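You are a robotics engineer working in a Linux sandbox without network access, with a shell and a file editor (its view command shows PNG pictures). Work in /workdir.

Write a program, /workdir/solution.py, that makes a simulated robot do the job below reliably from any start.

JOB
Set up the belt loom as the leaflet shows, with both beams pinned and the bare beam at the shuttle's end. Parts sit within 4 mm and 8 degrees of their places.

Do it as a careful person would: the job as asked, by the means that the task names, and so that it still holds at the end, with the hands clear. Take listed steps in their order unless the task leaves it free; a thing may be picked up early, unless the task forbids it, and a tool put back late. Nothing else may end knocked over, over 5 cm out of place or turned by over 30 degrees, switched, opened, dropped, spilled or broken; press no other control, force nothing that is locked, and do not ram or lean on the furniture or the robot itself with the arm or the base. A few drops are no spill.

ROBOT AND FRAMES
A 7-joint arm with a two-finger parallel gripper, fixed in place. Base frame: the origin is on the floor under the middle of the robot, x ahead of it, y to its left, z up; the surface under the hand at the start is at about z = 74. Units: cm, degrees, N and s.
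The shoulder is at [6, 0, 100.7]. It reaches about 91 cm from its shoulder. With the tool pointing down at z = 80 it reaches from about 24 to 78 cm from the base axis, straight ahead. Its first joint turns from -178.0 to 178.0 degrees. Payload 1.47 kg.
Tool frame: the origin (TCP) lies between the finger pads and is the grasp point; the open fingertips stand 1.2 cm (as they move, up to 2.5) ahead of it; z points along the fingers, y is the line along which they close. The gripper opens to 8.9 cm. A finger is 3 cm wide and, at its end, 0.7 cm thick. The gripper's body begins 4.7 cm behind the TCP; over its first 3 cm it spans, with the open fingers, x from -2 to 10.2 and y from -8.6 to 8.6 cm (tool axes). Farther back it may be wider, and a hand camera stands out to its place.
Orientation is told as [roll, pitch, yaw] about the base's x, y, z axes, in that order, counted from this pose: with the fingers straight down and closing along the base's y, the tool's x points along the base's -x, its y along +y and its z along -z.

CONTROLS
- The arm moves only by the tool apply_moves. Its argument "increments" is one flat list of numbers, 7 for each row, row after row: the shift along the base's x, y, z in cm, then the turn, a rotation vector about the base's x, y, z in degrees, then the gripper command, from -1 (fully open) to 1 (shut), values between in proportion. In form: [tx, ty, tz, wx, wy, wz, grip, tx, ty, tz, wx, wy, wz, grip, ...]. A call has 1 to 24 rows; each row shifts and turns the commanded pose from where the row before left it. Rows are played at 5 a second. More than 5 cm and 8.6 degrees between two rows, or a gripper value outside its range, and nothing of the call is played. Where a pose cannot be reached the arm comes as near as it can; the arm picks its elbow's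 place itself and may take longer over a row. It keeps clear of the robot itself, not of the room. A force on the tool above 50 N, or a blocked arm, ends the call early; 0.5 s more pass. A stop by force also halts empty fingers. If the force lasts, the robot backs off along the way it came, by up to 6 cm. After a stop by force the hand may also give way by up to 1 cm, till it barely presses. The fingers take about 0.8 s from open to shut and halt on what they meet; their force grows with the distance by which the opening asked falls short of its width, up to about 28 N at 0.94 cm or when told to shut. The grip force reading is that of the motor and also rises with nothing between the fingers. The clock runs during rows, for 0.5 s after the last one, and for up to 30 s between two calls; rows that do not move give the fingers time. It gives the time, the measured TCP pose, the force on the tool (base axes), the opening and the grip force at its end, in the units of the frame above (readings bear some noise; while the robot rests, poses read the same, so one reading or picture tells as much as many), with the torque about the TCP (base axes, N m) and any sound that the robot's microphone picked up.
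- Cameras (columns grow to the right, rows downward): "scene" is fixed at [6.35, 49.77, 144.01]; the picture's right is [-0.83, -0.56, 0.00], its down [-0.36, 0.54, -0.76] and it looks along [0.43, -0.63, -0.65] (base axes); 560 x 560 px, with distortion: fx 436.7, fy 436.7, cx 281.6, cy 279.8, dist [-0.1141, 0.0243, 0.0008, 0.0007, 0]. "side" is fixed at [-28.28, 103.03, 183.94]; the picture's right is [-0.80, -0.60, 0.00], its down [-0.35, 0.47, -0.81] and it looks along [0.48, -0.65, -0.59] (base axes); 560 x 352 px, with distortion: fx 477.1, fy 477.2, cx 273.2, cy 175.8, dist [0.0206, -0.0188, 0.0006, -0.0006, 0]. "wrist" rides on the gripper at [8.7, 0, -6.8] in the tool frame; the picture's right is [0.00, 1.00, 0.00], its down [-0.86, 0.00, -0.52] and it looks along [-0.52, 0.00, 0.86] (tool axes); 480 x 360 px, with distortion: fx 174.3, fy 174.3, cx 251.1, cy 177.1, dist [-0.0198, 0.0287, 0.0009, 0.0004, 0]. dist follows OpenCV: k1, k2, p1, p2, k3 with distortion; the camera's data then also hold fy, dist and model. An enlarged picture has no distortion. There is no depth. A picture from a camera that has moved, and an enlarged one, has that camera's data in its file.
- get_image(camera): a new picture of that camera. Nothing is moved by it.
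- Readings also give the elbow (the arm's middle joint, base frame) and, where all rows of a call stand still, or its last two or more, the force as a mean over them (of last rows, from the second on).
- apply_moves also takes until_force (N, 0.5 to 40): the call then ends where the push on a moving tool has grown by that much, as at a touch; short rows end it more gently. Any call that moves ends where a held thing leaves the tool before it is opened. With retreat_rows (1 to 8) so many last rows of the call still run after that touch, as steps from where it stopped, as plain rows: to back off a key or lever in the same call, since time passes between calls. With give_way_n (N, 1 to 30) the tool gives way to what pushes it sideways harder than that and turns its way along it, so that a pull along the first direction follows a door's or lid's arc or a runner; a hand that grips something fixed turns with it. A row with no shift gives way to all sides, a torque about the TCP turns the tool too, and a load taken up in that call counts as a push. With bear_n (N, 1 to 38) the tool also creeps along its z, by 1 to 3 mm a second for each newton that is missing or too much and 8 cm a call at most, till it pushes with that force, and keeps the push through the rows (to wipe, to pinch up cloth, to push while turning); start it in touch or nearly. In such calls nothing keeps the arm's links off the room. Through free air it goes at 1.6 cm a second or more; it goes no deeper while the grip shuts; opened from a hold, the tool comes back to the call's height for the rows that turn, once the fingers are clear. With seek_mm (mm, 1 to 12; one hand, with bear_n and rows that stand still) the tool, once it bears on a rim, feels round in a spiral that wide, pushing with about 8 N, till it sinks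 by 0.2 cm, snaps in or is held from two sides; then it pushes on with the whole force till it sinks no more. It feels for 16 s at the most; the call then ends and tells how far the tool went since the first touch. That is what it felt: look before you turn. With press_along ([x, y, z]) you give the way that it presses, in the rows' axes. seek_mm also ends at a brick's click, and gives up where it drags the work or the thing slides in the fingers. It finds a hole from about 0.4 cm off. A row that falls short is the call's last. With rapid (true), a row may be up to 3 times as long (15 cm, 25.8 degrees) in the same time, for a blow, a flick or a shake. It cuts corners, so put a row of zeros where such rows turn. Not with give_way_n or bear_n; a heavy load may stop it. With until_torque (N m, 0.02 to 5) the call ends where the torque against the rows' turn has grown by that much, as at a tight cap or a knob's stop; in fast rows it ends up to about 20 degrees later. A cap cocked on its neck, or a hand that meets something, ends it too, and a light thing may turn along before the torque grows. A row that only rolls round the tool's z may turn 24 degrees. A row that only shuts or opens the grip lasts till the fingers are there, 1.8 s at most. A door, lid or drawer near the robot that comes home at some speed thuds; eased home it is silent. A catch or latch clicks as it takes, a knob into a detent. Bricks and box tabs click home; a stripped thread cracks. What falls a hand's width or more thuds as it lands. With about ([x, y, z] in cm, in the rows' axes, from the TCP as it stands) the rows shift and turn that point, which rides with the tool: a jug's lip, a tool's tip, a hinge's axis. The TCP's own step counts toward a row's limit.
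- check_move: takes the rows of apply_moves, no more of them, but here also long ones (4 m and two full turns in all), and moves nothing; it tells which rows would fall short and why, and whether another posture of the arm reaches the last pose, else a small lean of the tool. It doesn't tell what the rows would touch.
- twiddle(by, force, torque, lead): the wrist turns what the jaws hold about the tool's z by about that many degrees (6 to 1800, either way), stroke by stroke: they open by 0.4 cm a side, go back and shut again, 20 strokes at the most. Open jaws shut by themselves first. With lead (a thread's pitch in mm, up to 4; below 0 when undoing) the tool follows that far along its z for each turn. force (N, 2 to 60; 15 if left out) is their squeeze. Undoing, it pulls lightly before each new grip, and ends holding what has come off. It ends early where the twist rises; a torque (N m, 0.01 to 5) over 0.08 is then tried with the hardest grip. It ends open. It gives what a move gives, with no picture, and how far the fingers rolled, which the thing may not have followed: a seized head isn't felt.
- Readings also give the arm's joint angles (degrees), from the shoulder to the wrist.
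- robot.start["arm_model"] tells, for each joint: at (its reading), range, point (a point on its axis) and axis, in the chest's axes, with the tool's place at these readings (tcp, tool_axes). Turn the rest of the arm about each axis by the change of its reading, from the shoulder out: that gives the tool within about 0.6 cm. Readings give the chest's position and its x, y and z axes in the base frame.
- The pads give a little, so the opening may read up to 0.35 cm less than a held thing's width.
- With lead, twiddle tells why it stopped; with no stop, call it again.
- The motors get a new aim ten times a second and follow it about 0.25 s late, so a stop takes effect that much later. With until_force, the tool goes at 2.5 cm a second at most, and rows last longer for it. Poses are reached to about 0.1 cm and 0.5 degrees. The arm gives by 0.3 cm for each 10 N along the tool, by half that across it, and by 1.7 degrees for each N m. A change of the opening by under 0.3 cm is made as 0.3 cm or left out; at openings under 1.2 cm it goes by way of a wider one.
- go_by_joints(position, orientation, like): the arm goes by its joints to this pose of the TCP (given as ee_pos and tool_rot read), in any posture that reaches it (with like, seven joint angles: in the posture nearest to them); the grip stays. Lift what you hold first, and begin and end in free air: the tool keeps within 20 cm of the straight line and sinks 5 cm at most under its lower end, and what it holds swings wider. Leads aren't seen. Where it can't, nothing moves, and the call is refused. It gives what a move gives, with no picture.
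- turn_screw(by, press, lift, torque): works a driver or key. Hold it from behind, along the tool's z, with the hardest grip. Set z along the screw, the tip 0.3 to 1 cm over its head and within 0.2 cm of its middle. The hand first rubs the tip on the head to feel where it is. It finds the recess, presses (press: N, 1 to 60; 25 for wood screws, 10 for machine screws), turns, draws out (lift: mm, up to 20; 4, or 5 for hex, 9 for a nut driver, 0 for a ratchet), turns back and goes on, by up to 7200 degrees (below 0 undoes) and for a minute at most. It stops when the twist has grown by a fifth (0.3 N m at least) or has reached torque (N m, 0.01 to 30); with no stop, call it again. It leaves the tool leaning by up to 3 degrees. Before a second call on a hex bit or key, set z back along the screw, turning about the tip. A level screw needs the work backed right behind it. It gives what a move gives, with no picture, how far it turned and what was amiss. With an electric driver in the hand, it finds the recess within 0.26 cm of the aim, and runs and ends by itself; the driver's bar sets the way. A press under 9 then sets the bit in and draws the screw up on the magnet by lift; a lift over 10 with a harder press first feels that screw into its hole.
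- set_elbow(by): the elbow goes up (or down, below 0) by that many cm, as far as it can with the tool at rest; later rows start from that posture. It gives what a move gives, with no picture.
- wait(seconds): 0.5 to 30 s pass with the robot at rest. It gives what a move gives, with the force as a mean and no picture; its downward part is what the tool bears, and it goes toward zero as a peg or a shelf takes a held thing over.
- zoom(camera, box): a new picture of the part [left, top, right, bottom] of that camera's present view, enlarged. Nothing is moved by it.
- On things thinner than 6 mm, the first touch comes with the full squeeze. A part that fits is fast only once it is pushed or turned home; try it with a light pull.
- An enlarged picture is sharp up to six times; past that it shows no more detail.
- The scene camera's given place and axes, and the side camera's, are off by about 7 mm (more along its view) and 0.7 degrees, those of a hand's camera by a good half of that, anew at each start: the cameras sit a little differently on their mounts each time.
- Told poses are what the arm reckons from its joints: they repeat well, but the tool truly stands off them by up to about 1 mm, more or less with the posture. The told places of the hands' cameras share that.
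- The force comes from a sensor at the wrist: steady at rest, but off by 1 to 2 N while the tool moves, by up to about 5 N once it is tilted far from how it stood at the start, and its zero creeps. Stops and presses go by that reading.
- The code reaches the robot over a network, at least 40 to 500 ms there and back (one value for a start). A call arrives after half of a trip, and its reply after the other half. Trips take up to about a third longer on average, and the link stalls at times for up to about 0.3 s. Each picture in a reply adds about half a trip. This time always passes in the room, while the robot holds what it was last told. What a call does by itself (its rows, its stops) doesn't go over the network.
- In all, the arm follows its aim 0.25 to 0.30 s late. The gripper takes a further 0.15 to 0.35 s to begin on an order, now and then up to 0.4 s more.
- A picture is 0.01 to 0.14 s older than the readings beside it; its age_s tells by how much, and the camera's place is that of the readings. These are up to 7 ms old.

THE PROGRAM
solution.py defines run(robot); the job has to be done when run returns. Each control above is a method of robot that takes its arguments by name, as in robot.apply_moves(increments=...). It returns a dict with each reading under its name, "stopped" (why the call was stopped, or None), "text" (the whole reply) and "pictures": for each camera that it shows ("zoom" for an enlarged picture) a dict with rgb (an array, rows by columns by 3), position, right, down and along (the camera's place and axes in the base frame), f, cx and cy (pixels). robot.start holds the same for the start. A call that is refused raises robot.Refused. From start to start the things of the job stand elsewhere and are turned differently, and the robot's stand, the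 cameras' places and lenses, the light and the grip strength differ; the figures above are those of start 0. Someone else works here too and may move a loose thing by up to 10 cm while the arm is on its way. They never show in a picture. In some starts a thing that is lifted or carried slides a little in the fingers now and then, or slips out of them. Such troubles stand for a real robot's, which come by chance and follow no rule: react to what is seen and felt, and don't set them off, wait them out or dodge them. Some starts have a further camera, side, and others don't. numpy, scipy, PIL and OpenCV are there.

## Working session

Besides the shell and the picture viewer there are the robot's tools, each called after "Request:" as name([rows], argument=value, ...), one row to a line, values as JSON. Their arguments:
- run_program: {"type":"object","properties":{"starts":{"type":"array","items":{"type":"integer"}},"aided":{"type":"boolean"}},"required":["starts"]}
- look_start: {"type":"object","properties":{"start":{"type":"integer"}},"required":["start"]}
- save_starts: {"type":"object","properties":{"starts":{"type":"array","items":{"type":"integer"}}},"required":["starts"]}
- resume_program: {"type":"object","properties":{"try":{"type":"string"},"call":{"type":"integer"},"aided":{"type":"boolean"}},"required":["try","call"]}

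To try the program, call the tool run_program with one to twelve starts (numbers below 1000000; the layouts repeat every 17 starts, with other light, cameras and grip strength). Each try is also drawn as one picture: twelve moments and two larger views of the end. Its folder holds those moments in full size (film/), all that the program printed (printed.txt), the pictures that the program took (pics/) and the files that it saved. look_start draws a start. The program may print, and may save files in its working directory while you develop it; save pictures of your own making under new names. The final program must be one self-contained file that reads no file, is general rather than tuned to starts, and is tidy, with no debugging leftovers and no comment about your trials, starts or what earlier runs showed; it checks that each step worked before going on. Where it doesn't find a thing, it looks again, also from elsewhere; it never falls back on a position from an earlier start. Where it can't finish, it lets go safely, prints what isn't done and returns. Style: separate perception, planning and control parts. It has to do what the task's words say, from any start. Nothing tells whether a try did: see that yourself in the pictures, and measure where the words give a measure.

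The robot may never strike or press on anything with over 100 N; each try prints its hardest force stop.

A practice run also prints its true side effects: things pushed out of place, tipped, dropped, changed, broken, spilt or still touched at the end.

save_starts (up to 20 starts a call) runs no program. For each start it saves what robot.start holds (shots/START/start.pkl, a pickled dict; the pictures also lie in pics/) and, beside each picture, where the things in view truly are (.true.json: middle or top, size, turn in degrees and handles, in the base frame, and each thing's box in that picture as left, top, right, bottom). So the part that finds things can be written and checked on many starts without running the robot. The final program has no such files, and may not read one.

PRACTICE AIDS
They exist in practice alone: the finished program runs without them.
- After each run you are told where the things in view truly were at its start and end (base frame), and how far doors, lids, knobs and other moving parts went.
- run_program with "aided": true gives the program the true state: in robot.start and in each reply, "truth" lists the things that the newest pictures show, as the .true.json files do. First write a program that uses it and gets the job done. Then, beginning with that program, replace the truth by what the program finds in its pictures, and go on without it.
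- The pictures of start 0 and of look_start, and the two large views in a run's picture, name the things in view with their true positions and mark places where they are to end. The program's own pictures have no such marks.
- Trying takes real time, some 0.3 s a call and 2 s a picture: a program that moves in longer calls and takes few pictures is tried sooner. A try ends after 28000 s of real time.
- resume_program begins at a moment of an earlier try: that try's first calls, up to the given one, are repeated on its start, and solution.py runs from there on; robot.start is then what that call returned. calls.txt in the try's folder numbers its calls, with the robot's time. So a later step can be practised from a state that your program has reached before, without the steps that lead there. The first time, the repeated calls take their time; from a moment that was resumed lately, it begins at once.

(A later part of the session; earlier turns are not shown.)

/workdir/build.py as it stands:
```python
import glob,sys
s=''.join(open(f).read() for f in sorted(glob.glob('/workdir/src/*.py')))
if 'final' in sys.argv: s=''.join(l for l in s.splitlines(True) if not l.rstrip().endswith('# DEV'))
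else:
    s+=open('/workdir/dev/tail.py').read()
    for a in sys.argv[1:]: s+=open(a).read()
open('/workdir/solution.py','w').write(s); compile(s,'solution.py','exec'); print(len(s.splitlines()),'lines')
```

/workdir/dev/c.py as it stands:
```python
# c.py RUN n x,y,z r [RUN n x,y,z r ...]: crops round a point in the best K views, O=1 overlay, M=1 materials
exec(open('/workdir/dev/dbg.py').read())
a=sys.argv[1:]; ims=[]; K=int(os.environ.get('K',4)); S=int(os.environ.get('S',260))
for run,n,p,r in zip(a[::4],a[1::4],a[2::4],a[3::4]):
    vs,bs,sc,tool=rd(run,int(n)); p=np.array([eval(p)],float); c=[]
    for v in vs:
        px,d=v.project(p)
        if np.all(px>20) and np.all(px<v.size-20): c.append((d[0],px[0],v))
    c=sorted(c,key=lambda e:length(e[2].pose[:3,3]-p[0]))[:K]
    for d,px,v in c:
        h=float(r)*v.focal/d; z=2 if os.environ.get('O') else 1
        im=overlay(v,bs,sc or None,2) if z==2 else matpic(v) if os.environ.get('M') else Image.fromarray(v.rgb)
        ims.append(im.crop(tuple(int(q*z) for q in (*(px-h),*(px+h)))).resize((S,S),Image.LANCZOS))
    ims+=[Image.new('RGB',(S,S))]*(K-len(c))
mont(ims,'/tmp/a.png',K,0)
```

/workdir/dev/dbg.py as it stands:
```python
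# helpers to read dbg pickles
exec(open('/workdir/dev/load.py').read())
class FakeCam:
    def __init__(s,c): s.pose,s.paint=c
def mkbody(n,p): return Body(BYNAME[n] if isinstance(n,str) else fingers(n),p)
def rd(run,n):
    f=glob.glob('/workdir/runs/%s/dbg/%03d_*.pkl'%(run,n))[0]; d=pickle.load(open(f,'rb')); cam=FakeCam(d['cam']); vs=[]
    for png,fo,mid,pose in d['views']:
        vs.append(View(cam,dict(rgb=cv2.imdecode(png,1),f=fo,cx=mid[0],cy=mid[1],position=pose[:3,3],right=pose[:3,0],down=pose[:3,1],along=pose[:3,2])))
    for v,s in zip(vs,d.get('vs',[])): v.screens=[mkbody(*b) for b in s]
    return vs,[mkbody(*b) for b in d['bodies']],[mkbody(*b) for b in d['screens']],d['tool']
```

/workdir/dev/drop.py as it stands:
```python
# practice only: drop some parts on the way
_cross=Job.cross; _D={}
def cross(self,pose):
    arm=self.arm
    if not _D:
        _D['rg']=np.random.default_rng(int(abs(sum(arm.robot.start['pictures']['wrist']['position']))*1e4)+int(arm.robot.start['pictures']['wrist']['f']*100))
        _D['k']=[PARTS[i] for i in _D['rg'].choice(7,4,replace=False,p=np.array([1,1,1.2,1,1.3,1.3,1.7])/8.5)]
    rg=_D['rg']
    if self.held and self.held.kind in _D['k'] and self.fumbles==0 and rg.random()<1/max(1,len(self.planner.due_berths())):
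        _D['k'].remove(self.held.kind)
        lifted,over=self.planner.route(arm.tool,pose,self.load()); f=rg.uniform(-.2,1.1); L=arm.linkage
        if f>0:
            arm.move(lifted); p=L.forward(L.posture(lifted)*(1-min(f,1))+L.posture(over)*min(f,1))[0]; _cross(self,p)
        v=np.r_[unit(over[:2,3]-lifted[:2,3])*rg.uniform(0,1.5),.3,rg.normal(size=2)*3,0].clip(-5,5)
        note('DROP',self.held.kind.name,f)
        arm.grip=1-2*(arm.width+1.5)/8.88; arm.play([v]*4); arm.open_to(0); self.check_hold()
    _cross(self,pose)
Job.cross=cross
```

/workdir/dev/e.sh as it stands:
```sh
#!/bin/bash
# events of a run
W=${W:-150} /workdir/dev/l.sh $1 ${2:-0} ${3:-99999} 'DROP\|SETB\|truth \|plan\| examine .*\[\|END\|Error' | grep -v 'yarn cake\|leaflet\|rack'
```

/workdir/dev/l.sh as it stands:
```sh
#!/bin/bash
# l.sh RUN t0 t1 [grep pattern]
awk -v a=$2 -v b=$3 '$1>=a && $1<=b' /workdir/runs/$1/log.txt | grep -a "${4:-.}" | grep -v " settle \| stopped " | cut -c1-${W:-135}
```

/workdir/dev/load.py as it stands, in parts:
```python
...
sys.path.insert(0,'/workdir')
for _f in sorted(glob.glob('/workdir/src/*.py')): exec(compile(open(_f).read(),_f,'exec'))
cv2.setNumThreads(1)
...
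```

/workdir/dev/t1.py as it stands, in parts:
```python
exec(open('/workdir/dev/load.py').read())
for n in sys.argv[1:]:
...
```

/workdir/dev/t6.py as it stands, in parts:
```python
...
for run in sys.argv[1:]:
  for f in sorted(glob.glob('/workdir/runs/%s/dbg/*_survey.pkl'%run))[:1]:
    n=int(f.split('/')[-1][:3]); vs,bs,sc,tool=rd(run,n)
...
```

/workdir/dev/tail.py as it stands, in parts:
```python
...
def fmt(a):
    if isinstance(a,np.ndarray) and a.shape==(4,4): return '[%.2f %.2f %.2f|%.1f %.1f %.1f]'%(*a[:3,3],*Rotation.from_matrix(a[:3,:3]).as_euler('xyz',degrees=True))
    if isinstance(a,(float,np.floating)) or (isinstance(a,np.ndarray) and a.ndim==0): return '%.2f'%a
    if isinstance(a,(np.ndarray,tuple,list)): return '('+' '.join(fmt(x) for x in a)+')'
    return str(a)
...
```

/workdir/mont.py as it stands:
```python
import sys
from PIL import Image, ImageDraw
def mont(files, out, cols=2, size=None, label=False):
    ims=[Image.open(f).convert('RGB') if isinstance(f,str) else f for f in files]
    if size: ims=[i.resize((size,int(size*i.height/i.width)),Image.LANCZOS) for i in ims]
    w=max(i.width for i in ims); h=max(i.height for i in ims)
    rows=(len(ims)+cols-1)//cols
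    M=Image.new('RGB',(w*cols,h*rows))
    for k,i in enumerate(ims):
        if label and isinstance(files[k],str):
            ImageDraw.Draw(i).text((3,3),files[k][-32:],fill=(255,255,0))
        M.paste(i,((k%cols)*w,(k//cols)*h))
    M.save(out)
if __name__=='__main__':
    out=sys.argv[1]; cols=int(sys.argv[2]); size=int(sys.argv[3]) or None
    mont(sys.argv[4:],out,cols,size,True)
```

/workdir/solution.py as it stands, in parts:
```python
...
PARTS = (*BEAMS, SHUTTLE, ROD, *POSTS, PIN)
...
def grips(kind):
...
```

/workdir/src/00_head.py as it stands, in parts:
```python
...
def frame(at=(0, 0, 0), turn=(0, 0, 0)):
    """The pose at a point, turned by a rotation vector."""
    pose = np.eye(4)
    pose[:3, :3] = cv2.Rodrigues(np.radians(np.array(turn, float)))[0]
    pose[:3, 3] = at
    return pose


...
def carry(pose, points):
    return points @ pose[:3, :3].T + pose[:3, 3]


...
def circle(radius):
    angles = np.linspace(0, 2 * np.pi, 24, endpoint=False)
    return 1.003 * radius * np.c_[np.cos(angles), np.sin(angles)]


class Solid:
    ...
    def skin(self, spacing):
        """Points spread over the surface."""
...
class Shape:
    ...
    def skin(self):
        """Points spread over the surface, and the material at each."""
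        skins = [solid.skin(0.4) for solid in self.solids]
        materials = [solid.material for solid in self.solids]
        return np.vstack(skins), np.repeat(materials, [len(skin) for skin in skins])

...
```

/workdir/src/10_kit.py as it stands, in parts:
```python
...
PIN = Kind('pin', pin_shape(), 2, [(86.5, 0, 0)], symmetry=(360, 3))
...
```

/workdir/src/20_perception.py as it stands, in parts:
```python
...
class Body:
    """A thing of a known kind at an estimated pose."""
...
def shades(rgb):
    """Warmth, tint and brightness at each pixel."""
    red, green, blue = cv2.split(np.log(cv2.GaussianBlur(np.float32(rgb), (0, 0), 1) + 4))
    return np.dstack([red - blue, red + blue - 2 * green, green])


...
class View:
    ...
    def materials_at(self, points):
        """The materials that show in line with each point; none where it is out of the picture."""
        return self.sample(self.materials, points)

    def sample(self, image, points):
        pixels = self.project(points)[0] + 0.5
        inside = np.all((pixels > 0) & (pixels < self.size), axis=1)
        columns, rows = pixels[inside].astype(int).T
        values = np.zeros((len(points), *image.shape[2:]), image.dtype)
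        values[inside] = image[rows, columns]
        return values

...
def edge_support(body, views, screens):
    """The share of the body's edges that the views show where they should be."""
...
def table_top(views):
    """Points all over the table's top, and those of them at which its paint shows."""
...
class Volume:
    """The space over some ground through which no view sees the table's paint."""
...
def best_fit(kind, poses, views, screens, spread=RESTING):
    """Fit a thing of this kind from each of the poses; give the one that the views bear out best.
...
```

```bash
cd /workdir && cat dev/load.py | head -20; cat dev/t1.py; mkdir -p /tmp/old && sed 's#/workdir/src#/workdir/keep/src_034#' dev/load.py > /tmp/old/load.py && sed 's#/workdir/dev/load.py#/tmp/old/load.py#' dev/t1.py > /tmp/old/t1.py && python3 /tmp/old/t1.py 31 | sed 's/LEAD[^]]*\]/L/g'
```

```text
import glob,pickle,time,sys,os
os.environ.setdefault('OPENBLAS_NUM_THREADS','1'); os.environ.setdefault('OMP_NUM_THREADS','1')
sys.path.insert(0,'/workdir')
for _f in sorted(glob.glob('/workdir/src/*.py')): exec(compile(open(_f).read(),_f,'exec'))
cv2.setNumThreads(1)
from mont import mont
from PIL import Image
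def fmt(a):
    if isinstance(a,np.ndarray) and a.shape==(4,4): return '[%.2f %.2f %.2f|%.1f %.1f %.1f]'%(*a[:3,3],*Rotation.from_matrix(a[:3,:3]).as_euler('xyz',degrees=True))
    if isinstance(a,(float,np.floating)): return '%.2f'%a
    if isinstance(a,(np.ndarray,tuple,list)): return '('+' '.join(fmt(x) for x in a)+')'
    return str(a)
VERB=set(os.environ.get('V','').split(','))
import warnings; warnings.filterwarnings('ignore',message='Gimbal')
def note(tag,*a):
    if tag in VERB or tag=='!': print(tag,*map(fmt,a))
def show(*a): pass
BYNAME={k.name:k for k in KINDS}
def overlay(view,bodies,screens=None,z=2):
    im=cv2.resize(view.rgb,None,fx=z,fy=z,interpolation=cv2.INTER_CUBIC)
exec(open('/workdir/dev/load.py').read())
for n in sys.argv[1:]:
    d=pickle.load(open(f'/workdir/runs/006_start{n}/d3.pkl','rb')); st=pickle.load(open(f'/workdir/runs/006_start{n}/start.pkl','rb'))
    th=list({(t['name'],tuple(t['centre'])):t for s in d for t in s['truth']}.values())
    cam=Camera(st['pictures']['wrist'],np.eye(4)); views=[View(cam,s['pic']) for s in d if s['cam']=='wrist']
    t0=time.time(); bn=Bench(); ok=bn.calibrate(views)
    print(n,ok,end=' '); out=[]
    for lead in bn.survey(views,None):
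        if lead.support>FAINT and lead.kind in bn.missing(None): out.append('LEAD %s %.2f %s'%(lead.kind.name,lead.support,fmt(lead.pose)))
    for b in bn.bodies:
        k,r=b.kind,b.support; ts=[t for t in th if t['name'].endswith(k.name)]; e=''
        if ts and (k is not LEAFLET or r<.6):
            t=min(ts,key=lambda t:length(b.centre-t['centre'])); m=k.mismatch(b.pose,frame(t['centre'],(0,0,t['yaw'])))
            e=' ERR %.2f %.1f t%d'%(*m,t['tilt']) if m[0]>.25 or (m[1]>3 and not t['tilt']) else ''
        out.append('%s %.2f%s'%(k.name[:5],r,e))
    print(' '.join(out),[k.name for k in bn.missing(None)],'%.0fs'%(time.time()-t0))
    if os.environ.get('P'): mont([overlay(views[i],bn.bodies,z=2) for i in eval(os.environ['P'])],'/tmp/a.png',2,0)
31 True L L L L L L L L L L L L L loom  0.35 leafl 0.72 post  0.54 pin r 0.68 red w 0.60 bare  0.65 heddl 0.71 ERR 0.38 0.3 t0 tall  0.71 tall  0.63 short 0.61 short 0.58 pin 0.63 pin 0.59 ['shuttle', 'short post'] 87s
```

```bash
cd /workdir && python3 build.py dev/drop.py && python3 -m pyflakes solution.py 2>/dev/null | head; python3 -c "
import os; os.chdir('/tmp'); exec(open('/workdir/solution.py').read()); print([len(grips(k)) for k in PARTS])"; python3 dev/t3.py 9 | tail -5 | cut -c1-200
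```

```text
2145 lines
[4914, 4914, 3780, 13104, 1512, 1764, 4536]
9 shu0.2 sho0.0 sho0.0 sho0.0 sho1.5* sho15.5/45,45 tal1.2 tal0.0 red0.0 bar0.0 pin0.6/10,10 pin0.6/10,10 hed0.0 8.4s
```

Request:
run_program(starts=[68,64,67,73,76,77], aided=true)

```text
start 68: the program ran to its end; ended at 1093 s after 670 calls; force stops 0; side effects: none; picture: runs/035_start68/film.png
truly, at the start (base frame, cm): loom base middle [48.2, -12.5, 75.3], turned 174.0 degrees; short post middle [43.8, 20.3, 77.8], turned 157.0 degrees; short post middle [69.0, 25.5, 77.8], turned -108.0 degrees; short post middle [69.9, -2.7, 77.8], turned 130.0 degrees; short post middle [62.6, 26.9, 77.8], turned 83.0 degrees; tall post middle [61.3, 10.0, 80.8], turned -90.0 degrees; tall post middle [61.3, 4.0, 80.8], turned -90.0 degrees; red warp beam middle [55.1, -31.5, 75.2], turned -93.0 degrees; bare beam middle [66.9, -37.6, 75.2], turned -90.0 degrees; heddle rod middle [42.6, -47.4, 77.9], turned -75.0 degrees; brass pin middle [40.8, -52.0, 78.9], turned -75.0 degrees; brass pin middle [46.5, -50.5, 78.9], turned -75.0 degrees; weaving shuttle middle [40.2, 10.5, 75.2], turned -103.0 degrees; post rack middle [58.3, 10.0, 75.3], turned -90.0 degrees
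truly, at the end (base frame, cm): loom base middle [48.2, -12.4, 75.3], turned 173.0 degrees; short post middle [35.3, -6.0, 78.8], turned 174.0 degrees; short post middle [34.2, -15.6, 78.8], turned 174.0 degrees; short post middle [62.2, -9.2, 78.8], turned 172.0 degrees; short post middle [61.0, -18.8, 78.8], turned -7.0 degrees; tall post middle [51.2, -8.0, 80.8], turned -7.0 degrees; tall post middle [50.1, -17.5, 80.8], turned -7.0 degrees; red warp beam middle [61.6, -14.0, 81.0], turned -7.0 degrees; bare beam middle [34.8, -10.8, 81.0], turned 173.0 degrees; heddle rod middle [50.8, -12.7, 84.8], turned 173.0 degrees; brass pin middle [35.7, -3.1, 79.7], turned 105.0 degrees; brass pin middle [62.6, -6.3, 79.7], turned -62.0 degrees; weaving shuttle middle [42.7, -11.8, 77.2], turned 173.0 degrees; pin rack middle [43.0, -48.8, 75.8], turned -75.0 degrees; post rack middle [58.3, 10.0, 75.3], turned -90.0 degrees; leaflet middle [83.7, 0.5, 87.3], turned -92.0 degrees

start 64: the program ran to its end; ended at 2284 s after 997 calls; force stops 0; side effects: none; picture: runs/035_start64/film.png
truly, at the start (base frame, cm): loom base middle [49.7, -8.1, 75.3], turned -24.0 degrees; short post middle [35.5, 13.4, 77.8], turned 45.0 degrees; short post middle [77.7, 24.7, 77.8], turned -98.0 degrees; short post middle [69.0, 12.5, 77.8], turned 52.0 degrees; short post middle [57.8, 34.0, 77.8], turned 44.0 degrees; tall post middle [61.1, 18.8, 80.8], turned -88.0 degrees; tall post middle [61.4, 12.8, 80.8], turned -88.0 degrees; red warp beam middle [55.4, -30.1, 75.2], turned -91.0 degrees; bare beam middle [59.0, -39.2, 75.2], turned -94.0 degrees; heddle rod middle [48.6, -48.2, 77.9], turned -96.0 degrees; brass pin middle [45.2, -51.8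, 78.9], turned -96.0 degrees; brass pin middle [51.2, -52.4, 78.9], turned -96.0 degrees; weaving shuttle middle [44.7, 27.0, 75.2], turned -155.0 degrees; pin rack middle [48.4, -49.7, 75.8], turned -96.0 degrees
truly, at the end (base frame, cm): loom base middle [49.7, -8.1, 75.3], turned -24.0 degrees; short post middle [39.3, 1.8, 78.8], turned -24.0 degrees; short post middle [64.0, -9.1, 78.8], turned -24.0 degrees; short post middle [60.1, -17.9, 78.8], turned 156.0 degrees; short post middle [35.5, -7.0, 78.8], turned -24.0 degrees; tall post middle [45.5, -11.5, 80.8], turned 156.0 degrees; tall post middle [72.9, 3.3, 75.1], turned -7.0 degrees; red warp beam middle [55.4, -30.1, 75.2], turned -91.0 degrees; bare beam middle [59.0, -39.2, 75.2], turned -94.0 degrees; heddle rod middle [48.6, -48.2, 77.9], turned -96.0 degrees; brass pin middle [45.2, -51.8, 78.9], turned -96.0 degrees; brass pin middle [51.2, -52.4, 78.9], turned -96.0 degrees; weaving shuttle middle [54.7, -10.3, 77.2], turned -24.0 degrees; leaflet middle [83.5, -6.3, 87.3], turned -95.0 degrees; post rack middle [58.1, 18.7, 75.3], turned -88.0 degrees; black yarn cake middle [87.0, 33.0, 77.0], turned -90.0 degrees
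The loom is not finished (no way was found to fit the tall post). Not seen in place: 1 x tall post, 1 x red warp beam, 1 x bare beam, 2 x pin, 1 x heddle rod

start 67: the program ran to its end; ended at 1736 s after 782 calls; force stops 0; side effects: none; picture: runs/035_start67/film.png
truly, at the start (base frame, cm): loom base middle [57.6, -0.4, 75.3], turned -82.0 degrees; short post middle [50.3, 42.3, 77.8], turned -51.0 degrees; short post middle [72.7, -4.2, 77.8], turned -108.0 degrees; short post middle [74.1, 17.5, 77.8], turned 67.0 degrees; short post middle [76.7, 27.7, 77.8], turned 172.0 degrees; tall post middle [63.4, 28.8, 80.8], turned -91.0 degrees; tall post middle [63.3, 22.8, 80.8], turned -91.0 degrees; red warp beam middle [62.1, -22.1, 75.2], turned -91.0 degrees; bare beam middle [55.9, -27.8, 75.2], turned -84.0 degrees; heddle rod middle [54.1, -36.4, 77.9], turned -80.0 degrees; brass pin middle [51.9, -40.9, 78.9], turned -80.0 degrees; brass pin middle [57.7, -39.8, 78.9], turned -80.0 degrees; weaving shuttle middle [41.6, 22.9, 75.2], turned 117.0 degrees; post rack middle [60.4, 28.9, 75.3], turned -91.0 degrees
truly, at the end (base frame, cm): loom base middle [57.5, -1.1, 75.3], turned -82.0 degrees; short post middle [50.8, 11.6, 78.8], turned -82.0 degrees; short post middle [60.3, 12.9, 78.8], turned -82.0 degrees; short post middle [64.2, -13.8, 78.8], turned -82.0 degrees; short post middle [54.6, -15.1, 78.8], turned 98.0 degrees; tall post middle [52.4, 0.7, 80.8], turned -82.0 degrees; tall post middle [61.9, 2.1, 80.8], turned -82.0 degrees; red warp beam middle [55.5, 12.2, 81.0], turned 98.0 degrees; bare beam middle [59.4, -14.5, 81.0], turned -82.0 degrees; heddle rod middle [57.1, 1.4, 84.8], turned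 -81.0 degrees; brass pin middle [47.8, 11.1, 79.7], turned 113.0 degrees; brass pin middle [51.7, -15.6, 79.7], turned -171.0 degrees; weaving shuttle middle [58.2, -6.5, 77.2], turned 98.0 degrees; leaflet middle [88.8, -5.4, 87.3], turned -93.0 degrees; pin rack middle [54.3, -37.9, 75.8], turned -79.0 degrees; post rack middle [60.4, 28.9, 75.3], turned -91.0 degrees

start 73: the program ran to its end; ended at 1375 s after 716 calls; force stops 0; side effects: none; picture: runs/035_start73/film.png
truly, at the start (base frame, cm): loom base middle [54.8, -4.3, 75.3], turned -88.0 degrees; short post middle [71.5, 24.3, 77.8], turned -131.0 degrees; short post middle [43.2, 32.4, 77.8], turned 72.0 degrees; short post middle [33.2, 12.8, 77.8], turned -148.0 degrees; short post middle [65.3, 16.2, 77.8], turned -55.0 degrees; tall post middle [58.9, 25.7, 80.8], turned -93.0 degrees; tall post middle [58.6, 19.7, 80.8], turned -93.0 degrees; red warp beam middle [40.6, -26.5, 75.2], turned -87.0 degrees; bare beam middle [55.1, -31.9, 75.2], turned -91.0 degrees; heddle rod middle [56.2, -40.2, 77.9], turned -81.0 degrees; brass pin middle [53.9, -44.6, 78.9], turned -81.0 degrees; brass pin middle [59.8, -43.7, 78.9], turned -81.0 degrees; weaving shuttle middle [33.4, -4.2, 75.2], turned -14.0 degrees; leaflet middle [81.9, -3.9, 87.3], turned -101.0 degrees; post rack middle [55.9, 25.9, 75.3], turned -93.0 degrees
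truly, at the end (base frame, cm): loom base middle [54.8, -4.3, 75.3], turned -88.0 degrees; short post middle [60.1, -17.6, 78.8], turned -87.0 degrees; short post middle [59.0, 9.3, 78.8], turned 92.0 degrees; short post middle [49.4, 9.0, 78.8], turned -88.0 degrees; short post middle [50.5, -18.0, 78.8], turned -88.0 degrees; tall post middle [49.9, -2.0, 80.8], turned -88.0 degrees; tall post middle [59.5, -1.7, 80.8], turned -88.0 degrees; red warp beam middle [54.1, 9.1, 81.0], turned -88.0 degrees; bare beam middle [55.3, -17.8, 81.0], turned -87.0 degrees; heddle rod middle [54.7, -1.8, 84.8], turned -88.0 degrees; brass pin middle [47.5, -18.1, 79.7], turned -145.0 degrees; brass pin middle [46.3, 8.8, 79.7], turned 132.0 degrees; weaving shuttle middle [54.9, -9.9, 77.2], turned 92.0 degrees; leaflet middle [81.9, -3.9, 87.3], turned -101.0 degrees; pin rack middle [56.4, -41.7, 75.8], turned -81.0 degrees; post rack middle [55.9, 25.9, 75.3], turned -93.0 degrees

start 76: the program ran to its end; ended at 3107 s after 1312 calls; force stops 0; side effects: none; picture: runs/035_start76/film.png
truly, at the start (base frame, cm): loom base middle [36.5, -5.6, 75.3], turned -92.0 degrees; short post middle [61.6, 14.0, 77.8], turned 153.0 degrees; short post middle [55.1, -0.6, 77.8], turned -64.0 degrees; short post middle [50.4, 2.4, 77.8], turned 92.0 degrees; short post middle [61.7, 30.6, 77.8], turned -9.0 degrees; tall post middle [52.6, 24.3, 80.8], turned -79.0 degrees; tall post middle [53.8, 18.4, 80.8], turned -79.0 degrees; red warp beam middle [49.6, -26.2, 75.2], turned -84.0 degrees; bare beam middle [50.4, -33.6, 75.2], turned -90.0 degrees; heddle rod middle [42.8, -44.4, 77.9], turned -107.0 degrees; brass pin middle [38.8, -47.3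, 78.9], turned -107.0 degrees; brass pin middle [44.5, -49.1, 78.9], turned -107.0 degrees; weaving shuttle middle [35.5, 22.7, 75.2], turned -59.0 degrees; leaflet middle [77.9, -1.3, 87.3], turned -96.0 degrees; post rack middle [49.7, 23.7, 75.3], turned -79.0 degrees
truly, at the end (base frame, cm): loom base middle [36.5, -5.6, 75.3], turned -92.0 degrees; short post middle [40.8, -19.3, 78.8], turned 87.0 degrees; short post middle [31.2, -18.9, 78.8], turned 88.0 degrees; short post middle [41.9, 7.7, 78.8], turned 88.0 degrees; short post middle [32.3, 8.1, 78.8], turned 88.0 degrees; tall post middle [41.4, -3.3, 80.8], turned 88.0 degrees; tall post middle [31.9, -2.9, 80.8], turned -92.0 degrees; red warp beam middle [37.1, 7.9, 81.0], turned 87.0 degrees; bare beam middle [36.0, -19.0, 81.0], turned 88.0 degrees; heddle rod middle [42.8, -44.4, 78.0], turned -107.0 degrees; brass pin middle [35.3, -59.6, 74.6], turned 24.0 degrees; brass pin middle [29.3, 8.3, 79.7], turned 113.0 degrees; weaving shuttle middle [36.3, -11.1, 77.2], turned -92.0 degrees; post rack middle [49.7, 23.7, 75.3], turned -79.0 degrees
The loom is not finished (no way was found to fit the pin). Not seen in place: 1 x pin, 1 x heddle rod

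start 77: the program ran to its end; ended at 2518 s after 886 calls; force stops 0; side effects: none; picture: runs/035_start77/film.png
truly, at the start (base frame, cm): loom base middle [45.4, -10.6, 75.3], turned 160.0 degrees; short post middle [67.5, 25.5, 77.8], turned 132.0 degrees; short post middle [48.8, 35.1, 77.8], turned -150.0 degrees; short post middle [62.7, 31.9, 75.1], turned -16.0 degrees; short post middle [67.4, 12.2, 77.8], turned -125.0 degrees; tall post middle [58.1, 17.1, 80.8], turned -82.0 degrees; tall post middle [58.9, 11.2, 80.8], turned -82.0 degrees; red warp beam middle [41.2, -29.6, 75.2], turned 86.0 degrees; bare beam middle [48.1, -37.2, 75.2], turned -92.0 degrees; heddle rod middle [50.5, -47.4, 77.9], turned -58.0 degrees; brass pin middle [50.0, -52.4, 78.9], turned -58.0 degrees; brass pin middle [55.1, -49.2, 78.9], turned -58.0 degrees; weaving shuttle middle [38.7, 19.8, 75.2], turned 48.0 degrees; post rack middle [55.1, 16.7, 75.3], turned -82.0 degrees
truly, at the end (base frame, cm): loom base middle [45.4, -10.6, 75.3], turned 160.0 degrees; short post middle [56.4, -19.9, 78.8], turned -20.0 degrees; short post middle [59.8, -10.9, 78.8], turned -21.0 degrees; short post middle [31.1, -10.5, 78.8], turned -20.0 degrees; short post middle [34.4, -1.4, 78.8], turned 160.0 degrees; tall post middle [49.4, -7.0, 80.8], turned 160.0 degrees; tall post middle [46.1, -16.0, 80.8], turned -19.0 degrees; red warp beam middle [58.1, -15.4, 81.0], turned 159.0 degrees; bare beam middle [32.7, -6.0, 81.0], turned 160.0 degrees; heddle rod middle [56.5, -14.2, 77.4], turned 158.0 degrees; brass pin middle [60.8, -8.1, 79.7], turned 130.0 degrees; brass pin middle [35.4, 1.3, 79.7], turned -114.0 degrees; weaving shuttle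 middle [40.2, -8.8, 77.2], turned 159.0 degrees; post rack middle [55.1, 16.7, 75.3], turned -82.0 degrees; leaflet middle [81.6, -9.4, 87.3], turned -88.0 degrees
The loom is not finished (no way was found to fit the heddle rod). Not seen in place: 1 x heddle rod
```

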